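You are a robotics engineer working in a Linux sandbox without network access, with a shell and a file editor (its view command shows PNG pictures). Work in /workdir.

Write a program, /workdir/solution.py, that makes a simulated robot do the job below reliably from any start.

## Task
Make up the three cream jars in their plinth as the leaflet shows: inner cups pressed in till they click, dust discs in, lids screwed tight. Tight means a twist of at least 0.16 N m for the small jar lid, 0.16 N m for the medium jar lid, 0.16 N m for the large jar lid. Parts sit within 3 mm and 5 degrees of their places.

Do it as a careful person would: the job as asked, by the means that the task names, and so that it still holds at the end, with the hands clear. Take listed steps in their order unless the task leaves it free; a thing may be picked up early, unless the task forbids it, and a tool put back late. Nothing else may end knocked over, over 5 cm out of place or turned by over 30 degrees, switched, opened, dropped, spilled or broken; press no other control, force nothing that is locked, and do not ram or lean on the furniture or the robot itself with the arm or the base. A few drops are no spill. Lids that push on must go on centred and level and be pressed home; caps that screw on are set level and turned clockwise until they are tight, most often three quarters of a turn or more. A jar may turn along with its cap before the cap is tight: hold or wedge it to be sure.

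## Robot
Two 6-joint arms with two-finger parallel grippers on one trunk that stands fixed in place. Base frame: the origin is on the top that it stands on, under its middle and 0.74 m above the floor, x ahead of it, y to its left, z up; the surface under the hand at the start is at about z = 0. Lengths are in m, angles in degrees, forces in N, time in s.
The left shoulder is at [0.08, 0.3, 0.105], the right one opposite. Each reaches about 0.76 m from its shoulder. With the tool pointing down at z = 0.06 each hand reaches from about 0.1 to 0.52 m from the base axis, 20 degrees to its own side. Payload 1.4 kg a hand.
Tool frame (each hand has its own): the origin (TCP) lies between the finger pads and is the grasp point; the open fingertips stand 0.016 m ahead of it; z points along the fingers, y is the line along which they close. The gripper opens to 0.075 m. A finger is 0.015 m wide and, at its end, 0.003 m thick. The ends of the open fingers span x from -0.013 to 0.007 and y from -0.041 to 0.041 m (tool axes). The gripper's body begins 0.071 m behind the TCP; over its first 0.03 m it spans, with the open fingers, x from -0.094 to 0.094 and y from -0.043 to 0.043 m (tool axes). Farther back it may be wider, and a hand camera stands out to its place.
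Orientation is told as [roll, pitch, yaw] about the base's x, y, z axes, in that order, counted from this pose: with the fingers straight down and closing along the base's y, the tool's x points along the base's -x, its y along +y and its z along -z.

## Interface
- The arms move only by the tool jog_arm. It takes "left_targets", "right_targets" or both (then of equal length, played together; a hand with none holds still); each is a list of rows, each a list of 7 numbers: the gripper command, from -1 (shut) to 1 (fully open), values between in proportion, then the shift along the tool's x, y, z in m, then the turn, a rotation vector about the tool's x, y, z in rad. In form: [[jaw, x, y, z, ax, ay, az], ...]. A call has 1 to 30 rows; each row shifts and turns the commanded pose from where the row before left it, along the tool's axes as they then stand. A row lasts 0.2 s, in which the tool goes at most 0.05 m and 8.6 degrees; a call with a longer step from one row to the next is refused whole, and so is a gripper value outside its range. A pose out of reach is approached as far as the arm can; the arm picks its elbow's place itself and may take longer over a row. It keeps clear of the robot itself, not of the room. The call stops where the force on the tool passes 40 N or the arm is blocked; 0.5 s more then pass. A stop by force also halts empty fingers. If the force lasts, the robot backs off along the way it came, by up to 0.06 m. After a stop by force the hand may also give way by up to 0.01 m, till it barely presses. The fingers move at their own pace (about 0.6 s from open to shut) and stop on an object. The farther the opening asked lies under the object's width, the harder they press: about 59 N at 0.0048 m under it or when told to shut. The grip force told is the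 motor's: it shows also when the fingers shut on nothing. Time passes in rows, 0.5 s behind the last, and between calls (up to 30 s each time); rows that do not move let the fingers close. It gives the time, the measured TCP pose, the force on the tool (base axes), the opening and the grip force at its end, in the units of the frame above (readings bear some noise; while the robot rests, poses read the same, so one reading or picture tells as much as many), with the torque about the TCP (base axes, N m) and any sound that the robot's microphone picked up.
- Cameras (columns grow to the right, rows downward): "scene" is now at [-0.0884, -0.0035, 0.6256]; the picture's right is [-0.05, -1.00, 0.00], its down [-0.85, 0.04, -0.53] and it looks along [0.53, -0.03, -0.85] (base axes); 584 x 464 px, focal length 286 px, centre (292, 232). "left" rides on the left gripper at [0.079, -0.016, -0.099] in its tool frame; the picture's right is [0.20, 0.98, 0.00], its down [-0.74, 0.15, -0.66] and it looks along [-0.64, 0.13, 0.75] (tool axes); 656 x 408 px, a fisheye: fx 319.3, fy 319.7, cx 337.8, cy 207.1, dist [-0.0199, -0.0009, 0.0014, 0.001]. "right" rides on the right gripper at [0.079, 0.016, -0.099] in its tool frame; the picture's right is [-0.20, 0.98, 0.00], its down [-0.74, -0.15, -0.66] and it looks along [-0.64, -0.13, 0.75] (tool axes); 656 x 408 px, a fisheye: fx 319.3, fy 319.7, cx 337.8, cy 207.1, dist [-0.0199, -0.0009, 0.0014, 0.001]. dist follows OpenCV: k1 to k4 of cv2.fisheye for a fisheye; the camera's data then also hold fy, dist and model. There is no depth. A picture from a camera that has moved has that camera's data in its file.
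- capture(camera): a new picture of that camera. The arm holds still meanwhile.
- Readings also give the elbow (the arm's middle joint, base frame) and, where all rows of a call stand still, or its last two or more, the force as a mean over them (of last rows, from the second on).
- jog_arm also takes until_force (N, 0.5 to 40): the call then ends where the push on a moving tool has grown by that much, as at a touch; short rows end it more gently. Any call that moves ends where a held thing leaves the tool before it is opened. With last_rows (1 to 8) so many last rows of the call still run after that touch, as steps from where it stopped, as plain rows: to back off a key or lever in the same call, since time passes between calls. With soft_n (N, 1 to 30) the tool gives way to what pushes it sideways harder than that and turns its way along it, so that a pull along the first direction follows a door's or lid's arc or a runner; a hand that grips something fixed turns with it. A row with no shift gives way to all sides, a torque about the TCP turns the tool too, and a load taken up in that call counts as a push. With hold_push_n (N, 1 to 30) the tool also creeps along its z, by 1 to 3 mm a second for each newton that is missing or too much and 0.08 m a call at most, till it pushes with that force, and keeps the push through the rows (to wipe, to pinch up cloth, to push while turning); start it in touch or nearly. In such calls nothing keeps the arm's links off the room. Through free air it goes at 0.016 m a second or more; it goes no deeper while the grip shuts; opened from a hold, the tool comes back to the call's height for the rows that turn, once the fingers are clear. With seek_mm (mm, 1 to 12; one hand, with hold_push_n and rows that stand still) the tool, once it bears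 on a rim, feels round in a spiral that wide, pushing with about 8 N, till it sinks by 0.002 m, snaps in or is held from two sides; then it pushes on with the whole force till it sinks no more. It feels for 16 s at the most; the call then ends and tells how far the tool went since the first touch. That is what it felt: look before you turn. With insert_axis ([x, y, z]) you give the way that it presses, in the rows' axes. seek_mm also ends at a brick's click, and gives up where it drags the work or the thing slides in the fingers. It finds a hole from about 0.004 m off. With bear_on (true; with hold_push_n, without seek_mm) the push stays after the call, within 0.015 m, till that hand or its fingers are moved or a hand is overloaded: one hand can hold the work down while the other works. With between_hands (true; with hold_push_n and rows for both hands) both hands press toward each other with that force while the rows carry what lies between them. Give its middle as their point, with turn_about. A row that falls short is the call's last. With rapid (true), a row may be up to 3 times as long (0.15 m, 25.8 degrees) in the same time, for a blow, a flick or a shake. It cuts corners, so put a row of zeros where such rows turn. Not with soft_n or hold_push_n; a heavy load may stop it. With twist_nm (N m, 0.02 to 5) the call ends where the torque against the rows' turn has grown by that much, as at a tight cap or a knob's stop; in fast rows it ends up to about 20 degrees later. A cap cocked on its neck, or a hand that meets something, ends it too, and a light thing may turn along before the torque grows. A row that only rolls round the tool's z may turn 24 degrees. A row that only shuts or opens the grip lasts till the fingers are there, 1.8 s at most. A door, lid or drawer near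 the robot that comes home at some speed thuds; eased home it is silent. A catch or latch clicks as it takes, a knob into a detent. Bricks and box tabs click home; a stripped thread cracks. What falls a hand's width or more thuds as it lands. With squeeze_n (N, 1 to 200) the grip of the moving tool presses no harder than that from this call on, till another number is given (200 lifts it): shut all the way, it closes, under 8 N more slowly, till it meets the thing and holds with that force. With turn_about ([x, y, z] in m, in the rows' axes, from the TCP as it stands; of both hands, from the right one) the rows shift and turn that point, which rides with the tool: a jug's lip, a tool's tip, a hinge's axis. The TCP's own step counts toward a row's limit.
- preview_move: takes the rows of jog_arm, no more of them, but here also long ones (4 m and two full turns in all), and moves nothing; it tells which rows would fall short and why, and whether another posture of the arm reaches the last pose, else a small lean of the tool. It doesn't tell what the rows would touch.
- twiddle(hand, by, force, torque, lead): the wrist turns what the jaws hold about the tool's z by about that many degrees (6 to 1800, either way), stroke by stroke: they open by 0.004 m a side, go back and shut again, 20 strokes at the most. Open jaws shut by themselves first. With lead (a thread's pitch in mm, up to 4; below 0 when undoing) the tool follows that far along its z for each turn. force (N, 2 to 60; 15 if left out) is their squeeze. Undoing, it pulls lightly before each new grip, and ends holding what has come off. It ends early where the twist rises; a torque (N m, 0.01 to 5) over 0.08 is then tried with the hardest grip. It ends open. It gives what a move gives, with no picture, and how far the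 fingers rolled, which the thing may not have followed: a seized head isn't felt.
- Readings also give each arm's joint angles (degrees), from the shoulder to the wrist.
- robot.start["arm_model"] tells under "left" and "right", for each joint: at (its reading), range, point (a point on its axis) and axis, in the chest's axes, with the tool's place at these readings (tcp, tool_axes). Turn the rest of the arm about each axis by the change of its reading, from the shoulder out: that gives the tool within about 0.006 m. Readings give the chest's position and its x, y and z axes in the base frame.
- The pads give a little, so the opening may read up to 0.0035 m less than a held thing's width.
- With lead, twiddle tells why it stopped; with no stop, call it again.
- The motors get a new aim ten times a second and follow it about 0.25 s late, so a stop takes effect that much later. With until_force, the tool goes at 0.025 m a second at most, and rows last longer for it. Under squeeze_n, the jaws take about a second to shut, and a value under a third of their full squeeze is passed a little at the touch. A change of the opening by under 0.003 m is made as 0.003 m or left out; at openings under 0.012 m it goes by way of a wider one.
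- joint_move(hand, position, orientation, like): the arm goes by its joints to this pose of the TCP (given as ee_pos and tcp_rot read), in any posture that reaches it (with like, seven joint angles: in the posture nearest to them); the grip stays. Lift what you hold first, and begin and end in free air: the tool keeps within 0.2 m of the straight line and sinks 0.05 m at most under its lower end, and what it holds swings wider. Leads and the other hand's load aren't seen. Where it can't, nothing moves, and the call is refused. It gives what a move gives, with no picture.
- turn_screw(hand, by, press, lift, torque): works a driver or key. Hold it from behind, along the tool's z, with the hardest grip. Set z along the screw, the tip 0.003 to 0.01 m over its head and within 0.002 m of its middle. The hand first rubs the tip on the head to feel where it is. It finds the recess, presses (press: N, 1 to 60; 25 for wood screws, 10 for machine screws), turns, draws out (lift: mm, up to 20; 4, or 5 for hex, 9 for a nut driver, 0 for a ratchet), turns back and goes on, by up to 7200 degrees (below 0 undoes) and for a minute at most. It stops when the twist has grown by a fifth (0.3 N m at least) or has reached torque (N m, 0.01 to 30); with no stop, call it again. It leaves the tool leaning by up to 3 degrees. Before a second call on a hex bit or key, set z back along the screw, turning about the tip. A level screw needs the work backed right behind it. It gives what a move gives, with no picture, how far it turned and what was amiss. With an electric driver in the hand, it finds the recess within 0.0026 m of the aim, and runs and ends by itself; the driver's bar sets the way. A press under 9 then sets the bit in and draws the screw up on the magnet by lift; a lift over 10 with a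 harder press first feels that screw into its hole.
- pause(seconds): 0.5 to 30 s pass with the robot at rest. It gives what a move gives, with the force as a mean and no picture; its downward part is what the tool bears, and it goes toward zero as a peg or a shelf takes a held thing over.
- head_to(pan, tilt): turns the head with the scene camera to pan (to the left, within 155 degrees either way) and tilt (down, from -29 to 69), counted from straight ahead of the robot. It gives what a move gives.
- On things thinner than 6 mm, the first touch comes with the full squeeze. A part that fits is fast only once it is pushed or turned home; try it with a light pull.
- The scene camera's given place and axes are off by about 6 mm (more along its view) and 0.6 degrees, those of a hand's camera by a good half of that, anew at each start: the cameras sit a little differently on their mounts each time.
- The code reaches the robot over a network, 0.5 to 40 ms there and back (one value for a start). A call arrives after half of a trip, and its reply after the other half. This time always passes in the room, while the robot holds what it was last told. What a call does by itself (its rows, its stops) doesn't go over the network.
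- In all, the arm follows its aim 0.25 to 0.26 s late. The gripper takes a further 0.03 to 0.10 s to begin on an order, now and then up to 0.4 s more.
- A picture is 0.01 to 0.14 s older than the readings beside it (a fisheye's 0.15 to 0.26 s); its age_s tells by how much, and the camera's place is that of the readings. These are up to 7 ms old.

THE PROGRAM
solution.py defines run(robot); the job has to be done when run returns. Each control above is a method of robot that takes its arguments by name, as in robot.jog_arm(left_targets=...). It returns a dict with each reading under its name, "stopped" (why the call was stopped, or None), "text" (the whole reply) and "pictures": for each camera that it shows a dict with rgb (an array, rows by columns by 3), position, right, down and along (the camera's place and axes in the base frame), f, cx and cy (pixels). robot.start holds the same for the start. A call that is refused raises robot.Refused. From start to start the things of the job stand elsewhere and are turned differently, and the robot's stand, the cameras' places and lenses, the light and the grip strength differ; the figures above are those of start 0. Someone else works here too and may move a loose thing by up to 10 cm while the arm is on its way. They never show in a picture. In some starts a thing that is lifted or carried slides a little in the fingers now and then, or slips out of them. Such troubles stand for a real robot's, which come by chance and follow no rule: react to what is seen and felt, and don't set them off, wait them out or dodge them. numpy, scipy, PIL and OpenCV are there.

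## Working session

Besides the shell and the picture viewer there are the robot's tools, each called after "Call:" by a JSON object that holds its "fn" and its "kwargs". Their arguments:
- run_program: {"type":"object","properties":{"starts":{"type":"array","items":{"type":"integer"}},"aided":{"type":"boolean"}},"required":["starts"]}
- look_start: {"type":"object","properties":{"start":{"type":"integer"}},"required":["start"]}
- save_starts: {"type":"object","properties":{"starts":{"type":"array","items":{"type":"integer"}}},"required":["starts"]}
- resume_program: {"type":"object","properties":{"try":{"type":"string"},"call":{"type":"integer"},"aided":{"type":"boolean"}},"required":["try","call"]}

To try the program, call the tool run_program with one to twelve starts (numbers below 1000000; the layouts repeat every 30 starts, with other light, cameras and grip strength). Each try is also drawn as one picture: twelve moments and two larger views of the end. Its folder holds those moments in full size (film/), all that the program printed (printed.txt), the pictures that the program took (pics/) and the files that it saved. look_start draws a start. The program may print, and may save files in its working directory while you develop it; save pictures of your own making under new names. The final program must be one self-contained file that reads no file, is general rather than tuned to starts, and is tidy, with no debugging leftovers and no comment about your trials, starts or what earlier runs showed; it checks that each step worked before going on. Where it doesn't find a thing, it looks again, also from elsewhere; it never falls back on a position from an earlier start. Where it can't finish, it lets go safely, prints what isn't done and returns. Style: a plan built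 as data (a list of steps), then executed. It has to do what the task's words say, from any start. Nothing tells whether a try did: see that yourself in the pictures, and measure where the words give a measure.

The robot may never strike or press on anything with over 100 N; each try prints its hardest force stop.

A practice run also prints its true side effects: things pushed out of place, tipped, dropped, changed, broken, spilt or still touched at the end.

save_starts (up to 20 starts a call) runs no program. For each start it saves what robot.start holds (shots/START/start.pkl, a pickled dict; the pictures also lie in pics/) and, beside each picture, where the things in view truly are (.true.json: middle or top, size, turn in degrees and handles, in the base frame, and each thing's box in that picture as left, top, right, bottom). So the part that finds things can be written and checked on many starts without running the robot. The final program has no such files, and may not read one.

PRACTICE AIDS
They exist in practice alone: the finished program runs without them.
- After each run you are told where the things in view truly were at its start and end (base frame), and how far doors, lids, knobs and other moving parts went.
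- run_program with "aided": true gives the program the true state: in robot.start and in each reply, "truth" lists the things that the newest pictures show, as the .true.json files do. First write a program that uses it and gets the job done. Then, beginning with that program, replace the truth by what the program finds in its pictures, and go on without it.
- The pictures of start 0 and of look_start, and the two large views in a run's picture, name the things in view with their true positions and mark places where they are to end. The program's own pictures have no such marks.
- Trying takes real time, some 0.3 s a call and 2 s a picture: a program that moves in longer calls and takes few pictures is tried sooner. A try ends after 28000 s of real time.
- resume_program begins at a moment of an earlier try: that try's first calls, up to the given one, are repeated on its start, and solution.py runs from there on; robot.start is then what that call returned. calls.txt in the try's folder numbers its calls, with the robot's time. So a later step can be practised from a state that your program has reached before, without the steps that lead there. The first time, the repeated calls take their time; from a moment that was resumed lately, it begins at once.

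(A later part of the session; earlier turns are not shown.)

```bash
cd /workdir && cat src/f_search.py src/g_moves.py
```

```text
from e_bench import *
# ---------------------------------------------------------------- finding the plinth and the parts

MAP_POINTS = np.insert(np.mgrid[-0.12:0.62:0.002, -0.62:0.62:0.002].transpose(1, 2, 0), 2, 0.025, axis=2)
FOUND = 0.56         # the support that bears a loose part out
SIGHT = 0.34         # how far a hand camera tells parts apart


def find_plinth(picture, blockers=()):
    """The plinth's pose from a picture of the whole bench, or None."""
    guesses = [pose(rot(UP * turn * DEG), (x, y, PLINTH_TOP))
               for x in (0.22, 0.32, 0.42) for y in np.arange(-0.2, 0.21, 0.1) for turn in range(-24, 25, 6)]

    def level(guess):
        return near(pose(rot(UP * bearing(guess[:3, 0])), (*guess[:2, 3], PLINTH_TOP)),
                    (0.02, 0.02, 0.0005), (0.001, 0.001, 0.1))

    fit = picture.find(PLINTH, guesses, 0.06, level, blockers, keep=5)
    return flattened(fit.pose) if fit.support > 0.35 else None


def find_leaflet(picture, bench):
    """Notes the leaflet's pose from a picture of the whole bench, if it shows there."""
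    usual = bench.board @ pose(p=LEAFLET_NEAR)
    guesses = [usual @ pose(rot(UP * turn * DEG), Y_AXIS * y) for y in np.arange(-0.12, 0.13, 0.04) for turn in (-4, 0, 4)]
    upright = near(usual, (0.01, 0.1, 0.001), (0.002, 0.002, 0.05))
    fit = picture.find(leaflet_shape(LEAFLET_HALF, 0.0), guesses, 0.03, lambda _: upright)
    if fit.support > 0.45 and fit.breadth > 0.12:
        bench.leaflet = leaflet_shape(LEAFLET_HALF, 0.012), fit.pose
    return fit


def flattened(plinth):
    return pose(rot(UP * bearing(plinth[:3, 0])), (*plinth[:2, 3], PLINTH_TOP))


@functools.cache
def ring_filter(radius):
    y, x = np.mgrid[-20:21, -20:21]
    turn, weight = np.arctan2(y, x), np.exp(-0.5 * ((np.hypot(x, y) - radius) / 1.2) ** 2)
    return np.float32(np.array([-np.cos(turn), -np.sin(turn), np.cos(2 * turn), np.sin(2 * turn)]) * weight / weight.sum() / 2)


def shades(rgb):
    """The colour key of the parts that each pixel could belong to, or -1."""
    red, green, blue = np.moveaxis(np.log(rgb + 12), -1, 0)
    return np.select([green - blue > 0.3, red - green > 0.17, (red > 4.1) & (red - green > -0.12)],
                     [GOLD.argmax(), PINK.argmax(), LIGHT.argmax()], -1)


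def right_colour(picture, bench, part, place):
    """The share of a part's outline that the picture fills with its colour."""
    pixels = picture.edges(part.shape, place, bench.things([part]))[1]
    if len(pixels) < 8:
        return 0.0
    weights = shares(pixels)
    inside = [np.int32(pixels + (weights @ pixels - pixels) * share + 0.5) for share in (0.15, 0.45)]
    return np.mean([weights @ (shades(picture.rgb[at[:, 1], at[:, 0]]) == part.colour) for at in inside])


def blobs(picture, bench):
    """Roundish patches of about a part's size, the clearest first: their colours and places."""
    pixels = np.float32(picture.pixels(MAP_POINTS))
    overhead = cv2.remap(np.float32(picture.channels / picture.faint), pixels, None, cv2.INTER_LINEAR,
                         borderMode=cv2.BORDER_REPLICATE)
    slopes = np.array(np.gradient(cv2.GaussianBlur(overhead, (0, 0), 0.8), axis=(1, 0)))
    x, y = slopes / (np.hypot(*slopes) + 0.4)
    planes = (x, y, x * x - y * y, 2 * x * y)
    roundness = np.max([sum(cv2.filter2D(plane, -1, kernel) for plane, kernel in zip(planes, ring_filter(radius)))
                        for radius in (7, 8.5, 10, 11.5, 13, 14.5, 16)], axis=0)
    colour = shades(cv2.blur(cv2.remap(picture.rgb, pixels, None, cv2.INTER_LINEAR), (9, 9)))
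    score = np.take_along_axis(roundness, colour[..., None], 2)[..., 0] * (picture.covers(pixels) & (colour >= 0))
    peaks = (score == cv2.dilate(score, np.ones((15, 15)))) & (score > 0.14)
    order = np.argsort(-score[peaks])
    colours, points = colour[peaks][order], MAP_POINTS[peaks][order]
    shown = bench.on_table(points) & ~picture.hidden(points, [bench.leaflet], -0.01)
    return list(zip(colours[shown], points[shown]))


def landed(bench, part, R, point):
    """The pose of a part that is turned like this and let down over a point."""
    place = pose(R, (*point[:2], 0.0)) @ pose(p=-part.shape.middle)
    corners = carry(place, part.shape.corners)
    floor = np.where(bench.on_plinth(corners) & bench.on_plinth(point), PLINTH_TOP, bench.ground(corners, -0.003))
    for other in bench.parts.values():
        if other.home:
            over_it = np.linalg.norm(corners[:, :2] - other.pose[:2, 3], axis=1) < other.half - 0.004
            floor = np.maximum(floor, over_it * (other.pose[2, 3] + other.height - 0.008 * (other.kind == "disc")))
    return shifted(place, UP * (floor - corners[:, 2]).max())


def stances(bench, part, point):
    """The ways a part may stand near a point, and the ways it may have fallen."""
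    spins = [rot(UP * part.period * k / 4) for k in range(4)] if part.period else [np.eye(3)]
    leans = [np.eye(3)]
    outside, local = bench.off_board(point), carry(inverse(bench.board), point)
    for axis in (0, 1):
        if abs(outside[axis]) < part.half + 0.012 and outside[1 - axis] < part.half + 0.012:
            outward = bench.board[:3, axis] * np.sign(local[axis])
            leans += [rot(np.cross(UP, outward) * lean * DEG) for lean in (12, 24)]
    about = [heading(turn * DEG) for turn in range(0, 360, 30)]
    if part.kind == "disc":
        fallen = [rot(axis * lean * DEG) @ rot(UP * bearing(axis)) for axis in about for lean in (40, 156)]
    else:
        fallen = [rot(axis * 90 * DEG) @ rot(UP * bearing(axis)) for axis in about]
        fallen += [rot(X_AXIS * np.pi) @ spin for spin in spins]
    return ([landed(bench, part, lean @ spin, point) for lean in leans for spin in spins],
            [landed(bench, part, R, point) for R in fallen])


def resting(bench, part, guess):
    """A prior: about this pose, with the part's lowest point on the ground."""
    about = near(guess, 0.01, 10 * DEG)
    if bench.on_plinth(carry(guess, part.shape.middle)):
        return about

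    def prior(place):
        corners = carry(place, part.shape.corners)
        return np.r_[about(place), (corners[:, 2] - bench.ground(corners, -0.003)).min() / 0.0015]
    return prior


def follow_up(picture, bench, part, guesses, reach):
    """Fits a resting part by its edges."""
    fit = picture.find(part.shape, guesses, reach, lambda guess: resting(bench, part, guess), bench.things([part]), 2)
    fit.support = min(fit.support, 3.5 * fit.breadth)
    return fit


def refind(picture, bench, part, guesses, reach):
    """The same, with its support cut down where the colour or the size in the picture is in doubt."""
    fit = follow_up(picture, bench, part, guesses, reach)
    fit.support *= min(1.0, right_colour(picture, bench, part, fit.pose) / 0.85, fit.count / 40)
    return fit


def recognise(picture, bench, part, point):
    """Fits a part near a point, however it stands or lies."""
    standing, fallen = (refind(picture, bench, part, guesses, 0.02) for guesses in stances(bench, part, point))
    return fallen if fallen.evidence > standing.evidence + 10 and fallen.support > standing.support + 0.05 else standing


def in_view(picture, bench, part, place):
    return (np.linalg.norm(place[:3, 3] - picture.camera[:3, 3]) < SIGHT - 0.03
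            and picture.edges(part.shape, place, bench.things([part]))[4] > 0.8)


def survey(picture, bench, loose, anywhere=False):
    """Brings the loose parts in a hand camera's picture up to date, and gives those that it shows."""
    shown, hints = [], [(part.colour, part.trace) for part in loose if part.trace is not None]
    for part in loose:
        if part.pose is not None and in_view(picture, bench, part, part.pose):
            fit = refind(picture, bench, part, [part.pose], 0.01) if part.sure else None
            if fit and fit.support > FOUND:
                part.pose = fit.pose
                shown.append(part)
            else:
                hints.append((part.colour, part.middle))
                part.pose, part.sure = None, False
    if any(part.pose is None for part in loose):
        patches = hints + [(colour, point) for colour, point in blobs(picture, bench)
                           if np.linalg.norm(point - picture.camera[:3, 3]) < SIGHT
                           and (anywhere or not bench.on_plinth(point, -0.004))]
        sought = [part for part in loose if not part.sure]
        for part in seek(picture, bench, sought, patches, FOUND, 8 if anywhere else 3):
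            part.sure = True
            shown.append(part)
    return shown


def seek(picture, bench, sought, patches, least, spare):
    """Matches parts with the patches of a picture that no other part accounts for; gives those matched."""
    known = [part for part in bench.parts.values() if part.pose is not None and part not in sought and not part.home]
    kept, matches = {part: part.pose for part in sought}, []
    for part in sought:
        part.pose = None
    for colour in {part.colour for part in sought if kept[part] is None}:
        parts, points = [part for part in sought if part.colour == colour], []
        for shade, point in patches:
            if (shade == colour and all(np.linalg.norm(point - other.middle) > other.half + 0.008 for other in known)
                    and all(np.linalg.norm(point[:2] - other[:2]) > 0.012 for other in points)):
                points.append(point)
        fits = [[recognise(picture, bench, part, point) for point in points[:len(parts) + spare]] for part in parts]
        matches += assign(parts, fits, [least + 0.1 * (kept[part] is not None) for part in parts])
    for part in sought:
        part.pose = kept[part]
    for part, fit in matches:
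        part.pose = fit.pose
    return [part for part, _ in matches]


def assign(parts, fits, least):
    """Gives each part at most one of its fits, and no two parts the same place."""
    worth = np.array([[fit.count * (fit.support - bar) * (fit.view > 0.65) for fit in row]
                      for row, bar in zip(fits, least)]).clip(0)
    for first, second in itertools.combinations(range(worth.shape[1]), 2):
        a, b = (carry(fits[worth[:, k].argmax()][k].pose, parts[worth[:, k].argmax()].shape.middle) for k in (first, second))
        if np.linalg.norm(a - b) < 0.028 and worth[:, second].any():
            for row, values in zip(fits, worth):
                if values[second] > values[first]:
                    row[first], values[first] = row[second], values[second]
                values[second] = 0
    return [(parts[i], fits[i][j]) for i, j in zip(*linear_sum_assignment(-worth)) if worth[i, j] > 0]
from f_search import *
# ---------------------------------------------------------------- getting about

TRAVEL_HEIGHT = 0.13
TRAVEL_GAP = 0.012


def over(point, yaw, height):
    return pose(rot(UP * yaw) @ TOOL_DOWN, (point[0], point[1], height))


def yaw_of(tool):
    return bearing(np.cross(tool[:3, 1], UP))


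def backed(tool, distance):
    return tool @ pose(p=-UP * distance)


def outline(arm):
    """Points on the hand and on what it holds, in the tool's frame."""
    points = hand_points(round(arm.opening, 3))
    return points if arm.held is None else np.vstack([points, carry(arm.grip, arm.held.shape.corners)])


def nearly(arm, goal, pivot=None):
    """The pose, turned no more than the arm needs to reach it, or None."""
    azimuth = arm.azimuth(goal[:3, 3])
    easy = over(goal[:3, 3], azimuth + np.clip(wrap(yaw_of(goal) - azimuth), -80 * DEG, 80 * DEG), goal[2, 3])
    for share in (0, 0.25, 0.5, 1):
        found = arm.leaned(between(goal, easy, share), pivot)
        if found is not None:
            return found
    return None


def aloft(arm, goal):
    """The pose at travelling height over a goal, or None."""
    height = max(TRAVEL_HEIGHT, 0.094 + outline(arm)[:, 2].max())
    return nearly(arm, shifted(goal, UP * max(0.0, height - goal[2, 3])))


def clear_way(arm, bench, goal):
    """Whether a pose is near by, with nothing in the straight way to it."""
    here, points = arm.tool, outline(arm)
    step = pose_step(inverse(here) @ goal)
    if np.linalg.norm(step[:3]) > 0.12 or np.linalg.norm(step[3:]) > 45 * DEG:
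        return False
    marks = [between(here, goal, share) for share in np.linspace(0, 1, 9)[1:]]
    return all(arm.reaches(mark, 0.0) and bench.clearance(carry(mark, points)) > 0.008 for mark in marks)


def swing_route(arm, bench, first, last):
    """Joint angles along the freest way between two postures, drawing the hand in if need be."""
    points, routes = outline(arm), []
    tucked = [np.r_[end[0], 0, 100 * DEG, 70 * DEG, 90 * DEG, end[5]] for end in (first, last)]
    for marks in ([first, last], [first, tucked[0], last], [first, tucked[1], last], [first, *tucked, last]):
        route = [a + (b - a) * share for a, b in zip(marks, marks[1:])
                 for share in np.linspace(0, 1, 2 + int(np.abs(b - a).max() / (7 * DEG)))[1:]]
        if bench.plinth is None:
            routes.append((-len(marks), route))
            continue
        gap = min((bench.clearance(carry(arm.chain.true(joints), points)) for joints in route[:-1]), default=1)
        routes.append((-min(gap, TRAVEL_GAP), route))
        if gap > TRAVEL_GAP:
            break
    return min(routes, key=lambda entry: entry[0])[1]


def travel(arm, bench, goal):
    """Goes to a pose: straight where that is free, else up, over everything and down."""
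    if goal is None:
        raise Trouble("a place is out of reach")
    if bench.plinth is None or not clear_way(arm, bench, goal):
        ends = [aloft(arm, place) for place in (arm.tool, goal)]
        if ends[1] is None:
            raise Trouble("a place is out of reach")
        first, last = (arm.joints if end is None else arm.joints_for(end) for end in ends)
        route = [first, *swing_route(arm, bench, first, last)]
        if ends[0] is not None and arm.tool[2, 3] < TRAVEL_HEIGHT - 0.03:
            arm.draw(ends[0])
        arm.trim = np.eye(4)
        if arm.follow([arm.chain.read(joints) for joints in route])["stopped"]:
            raise Trouble("the arm met something on its way")
        if np.abs(arm.joints - last).max() > 2 * DEG:
            arm.glide(ends[1])
        if ends[1][2, 3] < goal[2, 3] + 0.002:
            return
    if arm.glide(goal, 0.7)["stopped"]:
        raise Trouble("the hand met something on its way")


def withdraw(arm, clear, further=0.02):
    """Draws the tool back along its axis until it is clear of a part, and then a little further."""
    for distance, go in ((clear, arm.draw), (further, arm.glide)):
        goal = arm.leaned(backed(arm.tool, distance), carry(arm.tool, UP * (TIP - distance)))
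        go(backed(arm.tool, distance) if goal is None else goal)


def park(arm, bench):
    """Draws the hand in and swings it as far to its own side as there is room."""
    for out in arm.sign * np.array([62, 50, 38, 26]) * DEG:
        goal = arm.leaned(over(arm.base + 0.19 * heading(out), out, 0.15))
        if bench.plinth is not None and bench.clearance(carry(goal, hand_points(OPEN))) > 0.035:
            break
    if np.linalg.norm(arm.tool[:3, 3] - goal[:3, 3]) > 0.025:
        travel(arm, bench, goal)


def lookout(arm, point, yaw=None):
    """A pose at travelling height from which the hand camera sees a point well, or None."""
    yaws = [arm.azimuth(point)] if yaw is None else [yaw, arm.azimuth(point)]
    for yaw, drawn_in in itertools.product(yaws, (0, 0.04, 0.08, 0.12, -0.04, -0.08)):
        spot = point - drawn_in * heading(arm.azimuth(point))
        goal = arm.leaned(over(spot, yaw, TRAVEL_HEIGHT + 0.004), np.r_[spot[:2], 0.02], 24 * DEG)
        if goal is not None:
            return goal
    return None


# ---------------------------------------------------------------- looking with a hand camera


def snap(arm, bench):
    """Takes a picture with the hand camera, placed by the plinth where that is in view."""
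    arm.take(arm.robot.pause(seconds=0.5))
    picture = Picture(arm.robot.capture(camera=arm.side)["pictures"][arm.side], arm.tool @ arm.chain.mount())
    mount_picture(arm, picture)
    fit = sight_plinth(picture, bench, rough=len(arm.chain.views) < 3)
    if fit is not None:
        anchor(arm, bench, inverse(picture.camera) @ fit.pose, fit.info)
        mount_picture(arm, picture)
    return picture


def mount_picture(arm, picture):
    tool = arm.tool
    picture.camera, picture.blockers = tool @ arm.chain.mount(), [(hand_shape(round(arm.opening, 3)), tool)]
    if arm.held:
        picture.blockers.append((arm.held.shape, tool @ arm.grip))


def sight_plinth(picture, bench, rough):
    """Fits the plinth, together with the jars that stand in it; gives None where too little shows."""
    jars = [part for part in bench.parts.values() if part.home and part.kind == "jar"]
    shape = Group([(PLINTH, np.eye(4))] + [(jar.shape, inverse(bench.plinth) @ bench.seat(jar)) for jar in jars])
    others = bench.placed(jars)
    if len(picture.edges(shape, bench.plinth, others)[0]) < 45:
        return None
    for reach, turns, least, count in [(0.006, [0], 0.45, 32), (0.04, np.arange(-10.5, 11, 3.5), 0.5, 55)][rough:]:
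        guesses = [bench.plinth @ pose(rot(UP * turn * DEG)) for turn in turns]
        fit = picture.find(shape, guesses, reach, lambda guess: near(guess, 0.02, 0.1), others)
        if fit.support > least and fit.count > count and fit.breadth > 0.06:
            return picture.fit(shape, fit.pose, near(fit.pose, 0.02, 0.1), others, (2, 1.5))
    return None


def anchor(arm, bench, seen, info):
    """Squares the arm's calibration with a sight of the plinth, or notes that the plinth has moved."""
    chain, joints = arm.chain, arm.joints + arm.play

    def amiss(slack):
        step = pose_step(inverse(bench.plinth) @ chain.true(joints) @ chain.mount() @ seen)
        return np.linalg.solve(info + np.diag((slack * VIEW_SPREAD) ** -2), info @ step)

    step = amiss(np.array([20, 20, 2, 2, 2, 20]))
    if len(chain.views) >= CALIBRATION_VIEWS - 2 and (np.hypot(*step[:2]) > 0.008 or abs(step[5]) > 2.5 * DEG):
        bench.move_plinth(bench.plinth @ step_pose(step * [1, 1, 0, 0, 0, 1]))
    elif all(np.linalg.norm(joints - old[0]) > 12 * DEG for old in chain.views):
        chain.learn_plinth(joints, seen, info, bench.plinth)
    arm.trim = bench.plinth @ inverse(step_pose(amiss(np.array([4, 4, 2, 2, 2, 4])))) @ inverse(bench.plinth)


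def study_fingers(arm, data):
    """Finds where the camera sits on the hand from its picture of the empty fingers."""
    picture = Picture(data, arm.chain.told_mount)
    guesses = [pose(p=UP * z) for z in (-0.006, -0.003, 0, 0.003, 0.006)]
    fit = picture.find(hand_shape(round(arm.opening, 4)), guesses, 0.01, lambda _: near(np.eye(4), 0.004, 0.25 * DEG))
    if fit.support > 0.6:
        arm.chain.learn_fingers(inverse(picture.camera) @ fit.pose, fit.info)
    return fit.support > 0.6


def study_grip(arm, picture):
    """Finds how the held part sits in the fingers; tells whether it could."""
    part, tool = arm.held, arm.tool
    picture.blockers, bite = picture.blockers[:1], UP * (TIP - BITE)

    def pinched(guess):
        about = near(guess, 0.003, 5 * DEG)

        def prior(place):
            grip = inverse(tool) @ place
            return np.r_[about(place), (grip[:3, 3] + grip[:3, 2] * part.tips)[1] / 0.001, grip[1, 2] / (2 * DEG)]
        return prior

    def search(reach, turns):
        guesses = [tool @ turned(arm.grip, rot(Y_AXIS * turn * DEG), bite) for turn in turns]
        return picture.find(part.shape, guesses, reach, pinched)

    fit = search(0.004, [0])
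    if fit.support < 0.6:
        fit = max(fit, search(0.012, range(-40, 41, 10)), key=lambda other: other.support + 0.05 * (other is fit))
    unmoved = np.linalg.norm(pose_step(inverse(tool @ arm.grip) @ fit.pose)[:3]) < 0.0015
    if fit.support > 0.42:
        arm.grip = inverse(tool) @ fit.pose
    mount_picture(arm, picture)
    return fit.support > (0.3 if unmoved else 0.42)


def calibration_poses(arm, bench):
    """Poses that show the plinth and differ as much as they can."""
    lens, choices = Lens(arm.robot.start["pictures"][arm.side]), []
    pockets = carry(bench.plinth, [(x, y, 0) for x, y, _ in POCKETS])
    for turn, radius, roll, lean in itertools.product((-25, 0, 25), (0.2, 0.28, 0.36, 0.43), range(-100, 101, 25), (0, 15)):
        azimuth = arm.azimuth(pockets[1]) + turn * DEG
        goal = over(arm.base + radius * heading(azimuth), azimuth + roll * DEG, TRAVEL_HEIGHT + 0.005)
        goal = turned(goal, rot(np.cross(heading(azimuth), UP) * lean * DEG), goal[:3, 3])
        pixels = lens.project(carry(inverse(goal @ arm.chain.mount()), pockets))
        if (lens.covers(pixels, 35).all() and pixels[:, 1].mean() < 170 and arm.reaches(goal, 4 * DEG)
                and bench.clearance(carry(goal, outline(arm))) > 0.03):
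            choices.append((arm.joints_for(goal), goal))
    chosen = sorted(choices, key=lambda choice: np.linalg.norm(choice[0] - arm.chain.home))[:1]
    weights = np.array([2, 2, 2, 2, 2, 0.7])
    while len(chosen) < min(CALIBRATION_VIEWS, len(choices)):
        chosen.append(max(choices, key=lambda c: min(np.linalg.norm(weights * (c[0] - old[0])) for old in chosen)))
    return [goal for _, goal in chosen[:1] + sorted(chosen[1:], key=lambda choice: choice[0][5])]
```

```bash
cd /workdir && cat src/h_grasps.py src/i_cell.py
```

```text
from g_moves import *
# ---------------------------------------------------------------- choosing grasps and places

MOST_TILT = 41 * DEG         # of the tool
# How far over its seat a part begins to enter.
ENTRY = {"jar": lambda part: POCKET_DEPTH, "cup": lambda part: part.height - 0.0015,
         "disc": lambda part: 0.0062, "lid": lambda part: 0.01}


@dataclass
class Grasp:
    arm: Arm
    hold: np.ndarray         # the tool's pose in the part's frame
    settled: np.ndarray      # the same once the fingers have squared the part up
    span: float              # the part's width between the fingers
    opening: float
    direct: bool             # whether the part can go to its seat like this


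def hold_pose(part, yaw, pitch=0.0, roll=0.0):
    height = part.tips + BITE
    if abs(pitch) > 110 * DEG:
        height = 0.004 if part.kind == "disc" else 0.01
    elif part.kind == "disc":
        height += 0.004 * abs(np.sin(pitch)) + 0.005 * abs(np.sin(roll))
    R = rot(UP * yaw) @ TOOL_DOWN @ rot(Y_AXIS * pitch) @ rot(X_AXIS * roll)
    return backed(pose(R, UP * height), TIP - BITE)


def depth(part, hold):
    """How far the tool must draw back for its tips to be clear of the part."""
    return TIP - carry(inverse(hold), part.shape.corners)[:, 2].min()


def just_clear(arm, part, hold, tool):
    """The tool's pose with its tips just clear of the part that it is to take, or None."""
    clear = depth(part, hold) + 0.005
    return arm.leaned(backed(tool, clear), carry(tool, UP * (TIP - clear)), 16 * DEG)


def free_room(bench, tool, opening, but, backs=(0.0, 0.015)):
    """The least gap to other things as the hand comes down on a pose."""
    points = [carry(backed(tool, back), hand_points(round(opening, 3))) for back in backs]
    return min(bench.headroom(points[0]) + 0.004, *(bench.clearance(there, but) for there in points))


def holds(part):
    """Ways to take a part as (pitch, roll, yaw), in groups from the best to the worst."""
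    yaws = np.arange(0, 359, part.period / DEG if part.period else 15) * DEG
    rolls = (0, 8, 16) if part.period else (0,)
    steep = (116, 120, 124, 155) if part.kind == "disc" else (40, 52, 58, 70, 90, 142, 148, 160, 180)
    for pitch, roll in sorted(itertools.product((0, 8, 16, 24, 32, *steep), rolls), key=lambda pair: pair[0] + 1.5 * pair[1]):
        across = 90 * DEG * by_rim(part, pitch * DEG)
        yield [(p * DEG, r * DEG, yaw + across) for p in {pitch, -pitch} for r in {roll, -roll} for yaw in yaws]


def by_rim(part, pitch):
    """A disc is taken by its tab, unless it lies on that."""
    return part.kind == "disc" and abs(pitch) > 110 * DEG


def alike(A, B):
    step = pose_step(inverse(A) @ B)
    return np.linalg.norm(step[:3]) < 0.03 and np.linalg.norm(step[3:]) < 20 * DEG


def best_grasp(arm, bench, part, place, shunned=(), least=0.003, margin=2 * JOINT_MARGIN):
    """The best way for an arm to take a part that lies at a place, with its cost, or None."""
    found = []
    for rank, group in enumerate(holds(part)):
        for pitch, roll, yaw in group:
            hold = hold_pose(part, yaw, pitch, roll)
            tool, span = place @ hold, 2 * part.half - 0.01 if by_rim(part, pitch) else part.width
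            slant = angle(tool[:3, 2], -UP)
            if slant > MOST_TILT or any(other is arm and alike(tool, old) for other, old in shunned):
                continue
            joints = arm.joints_for(tool)
            spare = arm.chain.room(joints)
            if (spare < margin or not arm.reaches(backed(tool, min(0.02, depth(part, hold))), margin / 2)
                    or just_clear(arm, part, hold, tool) is None):
                continue
            for slack in (0.018, 0.012):
                opening = min(OPEN, span + slack)
                room = free_room(bench, tool, opening, [part])
                if room > least:
                    cost = (rank + 400 * max(0, 0.009 - room) + 0.4 * abs(joints[5]) + 60 * (0.018 - slack)
                            + 0.3 * abs(joints[5] - arm.joints[5]) + 4 * max(0, 8 * DEG - spare) + slant)
                    found.append((cost, Grasp(arm, hold, hold_pose(part, yaw, pitch), span, opening, pitch == 0)))
                if room > 0.009:
                    break
        if found and min(cost for cost, _ in found) < rank + 2:
            break
    return min(found, key=lambda entry: entry[0], default=None)


def tool_at_seat(bench, part, grip, yaw, rise=0.0):
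    return bench.seat(part) @ pose(rot(UP * yaw), UP * rise) @ inverse(grip)


def seating(arm, bench, part, grip):
    """The best turn at which an arm brings a part to its seat, with its cost, or None."""
    found = []
    for yaw in np.arange(0, 359, 90 if part.kind == "jar" else 10) * DEG:
        seated, entering = (tool_at_seat(bench, part, grip, yaw, rise) for rise in (0, ENTRY[part.kind](part) + 0.003))
        if not arm.reaches(seated):
            continue
        able = arm.leaned(entering, carry(entering, grip[:3, 3]), 6 * DEG)
        room = free_room(bench, seated, part.width + 0.01, bench.stack(part), (0.0,))
        if able is not None and room > 0.002:
            joints = arm.joints_for(able)
            roll = abs(joints[5] - 95 * DEG) if part.kind == "lid" else 0.2 * abs(joints[5])
            found.append((roll + 60 * angle(able[:3, 2], entering[:3, 2]) + 400 * max(0, 0.008 - room)
                          + 12 * max(0, 7 * DEG - arm.chain.room(joints)), yaw))
    return min(found, default=None)


def free_spots(bench, part, arms, avoided):
    """Flat places with room for a part that all these arms reach, the best first."""
    ring = np.array([(part.half * 1.3) * heading(turn * DEG) + UP * z for turn in range(0, 360, 30) for z in (0.012, 0.025)])
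    found = []
    for x, y in itertools.product(np.arange(0.09, 0.47, 0.015), np.arange(-0.36, 0.361, 0.015)):
        spot = np.array([x, y, 0.0])
        radii = [np.linalg.norm(spot - arm.base) for arm in arms]
        if (0.22 < min(radii) and max(radii) < 0.44 and abs(bench.off_board(spot).max()) > part.half + 0.008
                and np.hypot(x, y) > 0.14 and all(np.linalg.norm((spot - other)[:2]) > 0.04 for other in avoided)):
            room = bench.clearance(spot + ring, [part])
            if room > 0.008:
                found.append((max(0, 0.04 - room) + 0.5 * max(0, max(radii) - 0.36) + 0.03 * abs(x - 0.22), spot))
    return [spot for _, spot in sorted(found, key=lambda entry: entry[0])]


def come_to_rest(bench, part, place):
    """The pose that a part falls to when it is let go of there."""
    lean = tilt(place)
    if lean < (95 if part.kind == "disc" else 30) * DEG:
        lean = 0.0
    elif lean < 130 * DEG:
        lean = 90 * DEG
    fall = rot(unit(np.cross(UP, place[:3, 2])) * (lean - tilt(place)))
    return landed(bench, part, fall @ place[:3, :3], carry(place, part.shape.middle))


def laying(arm, bench, spot, slant, upright):
    """The tool's poses that put the held part down on a spot, the best first."""
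    part, grip, found = arm.held, arm.grip, []
    for yaw in np.arange(0, 359, 20) * DEG:
        R = over(spot, yaw, 0)[:3, :3] @ rot(Y_AXIS * slant) @ grip[:3, :3]
        tool = landed(bench, part, swing(R[:, 2], UP) @ R if upright else R, spot) @ inverse(grip)
        joints = arm.joints_for(shifted(tool, UP * 0.02))
        spare = min(arm.chain.room(joints), arm.chain.room(arm.joints_for(tool)))
        if spare > JOINT_MARGIN:
            room = free_room(bench, tool, arm.span + 0.014, [part])
            if room > 0.004:
                found.append((400 * max(0, 0.012 - room) + 0.4 * abs(joints[5] - arm.joints[5])
                              + 6 * max(0, 10 * DEG - spare), tool))
    return [tool for _, tool in sorted(found, key=lambda entry: entry[0])]


def setting_down(arm, bench, taker, spots):
    """The tool's pose that puts the held part down as upright as can be, or None.

    If it can be, the part is so turned that the taker can pick it up square, or else right it further."""
    part, grip = arm.held, arm.grip
    pitch = np.arctan2(grip[0, 2], -grip[2, 2])

    def helps(place):
        place = come_to_rest(bench, part, place)
        option = best_grasp(taker, bench, part, place)
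        return option is not None and angle(option[1].hold[:3, 2], -UP) < max(DEG, tilt(place) - 27 * DEG)

    leans = (0, 10, 20, 78, 84, 90, 155) if part.kind == "disc" else (0, 10, 20, 90, 100, 110, 180)
    fallback = None
    for lean, spot in itertools.product(np.array(leans) * DEG, spots):
        slant = pitch - np.sign(pitch) * lean
        if abs(slant) < MOST_TILT and (fallback is None or lean < 130 * DEG):
            for tool in laying(arm, bench, spot, slant, lean == 0):
                if helps(tool @ grip):
                    return tool
                fallback = tool if fallback is None else fallback
    return fallback


def roll_range(arm, axis, height):
    """The longest run of yaws, in clockwise order, at which the upright tool reaches a point."""
    yaws = arm.azimuth(axis) + np.arange(120, -121, -5) * DEG
    runs = [list(run) for able, run in itertools.groupby(yaws, lambda yaw: arm.reaches(over(axis, yaw, height), 2 * DEG)) if able]
    return max(runs, key=len, default=[])
from h_grasps import *
# ---------------------------------------------------------------- finding, taking and putting down

MOST_SWEEPS = 2


class Cell:
    """The robot at its bench. One arm works at a time, while the other is parked."""

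    def __init__(self, robot):
        self.robot, self.bench = robot, Bench()
        self.arms = [Arm(robot, side) for side in ("left", "right")]
        self.decoys, self.shunned = [], []      # places that held nothing, grasps that failed
        self.misses = 0                         # close looks in a row that did not show the part

    def go(self, arm, goal):
        for other in self.arms:
            if other is not arm:
                park(other, self.bench)
        travel(arm, self.bench, goal)

    def scene(self):
        for arm in self.arms:
            park(arm, self.bench)
        data = self.robot.capture(camera="scene")["pictures"]["scene"]
        return Picture(data, camera_pose(data))

    def overview(self):
        """Looks in a picture of the whole bench for the parts that no hand camera has placed."""
        bench, picture = self.bench, self.scene()
        sought = [part for part in bench.loose() if not part.sure]
        for part in sought:
            part.pose = None
        patches = [(colour, point) for colour, point in blobs(picture, bench) if not bench.on_plinth(point, -0.004)
                   and not any(arm.masks(picture.camera[:3, 3], point) for arm in self.arms)
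                   and all(np.linalg.norm(point[:2] - decoy[:2]) > 0.02 for decoy in self.decoys)]
        seek(picture, bench, sought, patches, 0.35, 8)

    def check_plinth(self):
        """Looks whether the plinth has been moved."""
        picture, plinth = self.scene(), self.bench.plinth
        if picture.fit(PLINTH, plinth, near(plinth, 0.004, DEG), self.bench.placed()).support < 0.3:
            found = find_plinth(picture)
            if found is not None:
                self.bench.move_plinth(found)

    def look(self, arm, anywhere=False):
        picture = snap(arm, self.bench)
        return survey(picture, self.bench, [part for part in self.bench.loose() if part is not arm.held], anywhere)

    def nearest(self, point):
        return min(self.arms, key=lambda arm: np.linalg.norm(point - arm.base))

    def nearest_hand(self, point):
        return min(self.arms, key=lambda arm: np.linalg.norm(point - arm.tool[:3, 3]))

    def look_over(self, spot):
        """Brings the nearer hand camera to bear on a place; gives the arm, or None where it can't."""
        arm = self.nearest(spot)
        goal = lookout(arm, spot)
        if goal is None or not self.bench.on_table(spot) or self.bench.clearance(carry(goal, outline(arm))) < TRAVEL_GAP:
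            return None
        self.go(arm, goal)
        if arm.jaw < OPEN:
            arm.spread(OPEN)
        return arm

    def look_for(self, part, spots):
        for spot in spots:
            arm = self.look_over(spot)
            if arm and part in self.look(arm, anywhere=True):
                return

    def sweep(self, part):
        """Looks for a part all over the bench with the hand cameras."""
        spots = [carry(self.bench.plinth, (-0.02, y, 0)) for y in (0.08, -0.08)]
        for arm in self.arms:
            spots += [arm.base + radius * heading(-arm.sign * turn * DEG) for radius, turns in
                      ((0.36, (-35, -5, 25, 55, 75)), (0.17, (85, 45, 0, -45))) for turn in turns]
        part.sweeps += 1
        self.look_for(part, spots if part.sweeps <= MOST_SWEEPS else [])
        if part.pose is None:
            self.decoys.clear()
            raise Trouble("it is nowhere to be seen")

    def seaters(self, part):
        """The arms that can put a part in its place, the best first."""
        grip, seat = inverse(hold_pose(part, 0.0)), self.bench.seat(part)[:3, 3]
        options = [(seating(arm, self.bench, part, grip), arm) for arm in self.arms]
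        costs = {arm: option[0] + 20 * np.linalg.norm(seat - arm.base) for option, arm in options if option}
        if not costs:
            raise Trouble("its place is out of reach")
        return [arm for arm in sorted(costs, key=costs.get) if costs[arm] < min(costs.values()) + 1.5]

    def choose(self, part, seaters, present=None):
        """The best grasp by either arm, or None. The arm that is present has the benefit of the doubt."""
        for least in (0.003, -0.001):
            options = [best_grasp(arm, self.bench, part, part.pose, self.shunned, least,
                                  JOINT_MARGIN * (1 if arm is present else 2)) for arm in self.arms]
            options = [(cost + 4 * (grasp.arm not in seaters or not grasp.direct) - 2 * (grasp.arm is present), grasp)
                       for cost, grasp in filter(None, options)]
            if options:
                return min(options, key=lambda option: option[0])[1]
        return None

    def approach(self, part, seaters):
        """Brings a hand just over a part that it has seen from there; gives the grasp, or None if there is none."""
        if part.pose is None and part.trace is not None:
            self.look_for(part, [part.trace])
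        part.trace = None
        for attempt in range(6):
            if part.pose is None and attempt < 4:
                self.overview()
            if part.pose is None:
                self.sweep(part)
            spot, grasp = part.middle, self.choose(part, seaters)
            arm = grasp.arm if grasp else self.nearest(spot)
            self.go(arm, lookout(arm, spot, grasp and yaw_of(part.pose @ grasp.hold)))
            if arm.jaw < OPEN:
                arm.spread(OPEN)
            if part not in self.look(arm, self.bench.on_plinth(spot)) and not part.sure:
                self.decoys.append(spot)
                part.pose = None
                continue
            grasp = self.choose(part, seaters, arm)
            while grasp and grasp.arm is arm and not arm.allows(part.pose @ grasp.hold):
                self.shunned.append((arm, part.pose @ grasp.hold))
                grasp = self.choose(part, seaters, arm)
            if grasp is None or grasp.arm is arm and np.linalg.norm(part.middle - spot) < 0.04 and self.poise(part, grasp):
                return grasp
        raise Trouble("it is never where it was seen")

    def poise(self, part, grasp):
        """Looks at a part from close over its grasp; tells whether it is still there."""
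        arm, tool, before = grasp.arm, part.pose @ grasp.hold, part.pose
        self.go(arm, nearly(arm, backed(tool, depth(part, grasp.hold) + 0.02), tool[:3, 3]))
        picture = snap(arm, self.bench)
        fit = follow_up(picture, self.bench, part, [part.pose], 0.006)
        if fit.support < 0.5 or fit.count < 30 or np.linalg.norm(fit.pose[:3, 3] - before[:3, 3]) > 0.012:
            self.misses += 1
            if self.misses % 2 == 0:
                self.shunned.append((arm, tool))
            part.pose, part.sure = None, False
            survey(picture, self.bench, self.bench.loose())
            return False
        spin = 0.0 if part.period else rotvec(before[:3, :3].T @ fit.pose[:3, :3])[2]
        part.pose, self.misses = fit.pose @ pose(rot(-UP * spin)), 0
        return True

    def take(self, part, grasp):
        """Shuts the poised hand on a part and lifts it."""
        arm, tool, bite = grasp.arm, part.pose @ grasp.hold, UP * (TIP - BITE)
        clear = depth(part, grasp.hold) + 0.005
        self.shunned.append((arm, tool))
        arm.spread(grasp.opening)
        above = just_clear(arm, part, grasp.hold, tool)
        if above is None:
            raise Trouble("it is out of reach")
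        arm.glide(above, 0.5)
        arm.settle(above, 0.0012, bite, 0.003, tries=4)
        if not arm.feel_to(tool, bite, 10):
            withdraw(arm, clear)
            raise Trouble("the fingers met something on the way down")
        arm.settle(tool, 0.0012, bite, 0.001, tries=5)
        arm.shut(part.squeeze)
        if not grasp.span - 0.0075 < arm.opening < grasp.span + 0.004 or arm.opening < 0.0012:
            arm.spread(grasp.opening)
            withdraw(arm, clear)
            raise Trouble("the fingers did not shut on it")
        self.shunned.pop()
        self.decoys.clear()
        arm.held, arm.grip, arm.span, part.pose, part.sure = part, inverse(grasp.settled), grasp.span, None, False
        lifted = arm.leaned(shifted(arm.tool, UP * 0.04))
        arm.draw(shifted(arm.tool, UP * 0.04) if lifted is None else lifted)

    def see_hold(self, arm):
        """Takes a picture and finds the held part in it; gives the picture and whether it was found."""
        arm.check_hold()
        picture = snap(arm, self.bench)
        arm.check_hold()
        return picture, study_grip(arm, picture)

    def release(self, arm, slack=0.012):
        part, clear = arm.held, depth(arm.held, inverse(arm.grip)) + 0.004
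        part.pose, arm.held = arm.tool @ arm.grip, None
        arm.spread(arm.span + slack)
        arm.still(2)
        withdraw(arm, clear)

    def spot_for(self, arm, taker):
        """The tool's pose that puts the held part on a free place where the taker can get it."""
        for avoided in ([tool[:3, 3] for _, tool in self.shunned], []):
            tool = setting_down(arm, self.bench, taker, free_spots(self.bench, arm.held, [arm, taker], avoided)[:60:3])
            if tool is not None:
                return tool
        raise Trouble("there is no free place to put it down")

    def set_down(self, arm, taker):
        part, tool = arm.held, self.spot_for(arm, taker)
        self.go(arm, nearly(arm, shifted(tool, UP * 0.07), carry(tool, arm.grip[:3, 3])))
        picture, _ = self.see_hold(arm)
        survey(picture, self.bench, [other for other in self.bench.loose() if other is not part and other.pose is not None])
        tool = self.spot_for(arm, taker)
        self.go(arm, arm.leaned(shifted(tool, UP * 0.02)))
        arm.check_hold()
        arm.glide(shifted(tool, UP * 0.004), 0.3)
        for _ in range(4):
            if carry(arm.tool @ arm.grip, part.shape.corners)[:, 2].min() > self.bench.ground(tool[:3, 3]) + 0.001:
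                arm.glide(tool, 0.3, until_force=8)
        self.release(arm, 0.016)
        part.pose, part.sure = come_to_rest(self.bench, part, part.pose), tilt(part.pose) < 30 * DEG

    def make_room(self, part):
        """Moves away the loose part that stands closest to one that no hand can get at."""
        self.shunned.clear()
        apart = {other: np.linalg.norm(other.middle - part.middle) for other in self.bench.loose()
                 if other is not part and other.pose is not None}
        other = min(apart, key=apart.get, default=None)
        grasp = self.approach(other, self.arms) if other and apart[other] < 0.08 else None
        if grasp is None:
            raise Trouble("no hand can get at it")
        self.shunned.append((None, other.pose))
        self.take(other, grasp)
        self.see_hold(grasp.arm)
        self.set_down(grasp.arm, grasp.arm)

    def fetch(self, part):
        """Gets a part square into a hand that can put it in its place, and gives that arm."""
        seaters = self.seaters(part)
        for _ in range(6):
            grasp = self.approach(part, seaters)
            if grasp is None:
                self.make_room(part)
                continue
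            arm = grasp.arm
            self.take(part, grasp)
            _, seen = self.see_hold(arm)
            if seen and arm in seaters and angle(arm.grip[:3, 2], -UP) < 7 * DEG:
                return arm
            self.set_down(arm, arm if arm in seaters else seaters[0])
        raise Trouble("it would not sit square in the hand")

    def let_go(self):
        """Leaves both hands empty, open and clear of the work."""
        for arm, _ in itertools.product(self.arms, range(3)):
            if arm.held is not None:
                with contextlib.suppress(Trouble):
                    arm.check_hold()
                    self.set_down(arm, arm)
        for arm in self.arms:
            if arm.tool[2, 3] < TRAVEL_HEIGHT - 0.03:
                withdraw(arm, 0.02, 0.01)
```

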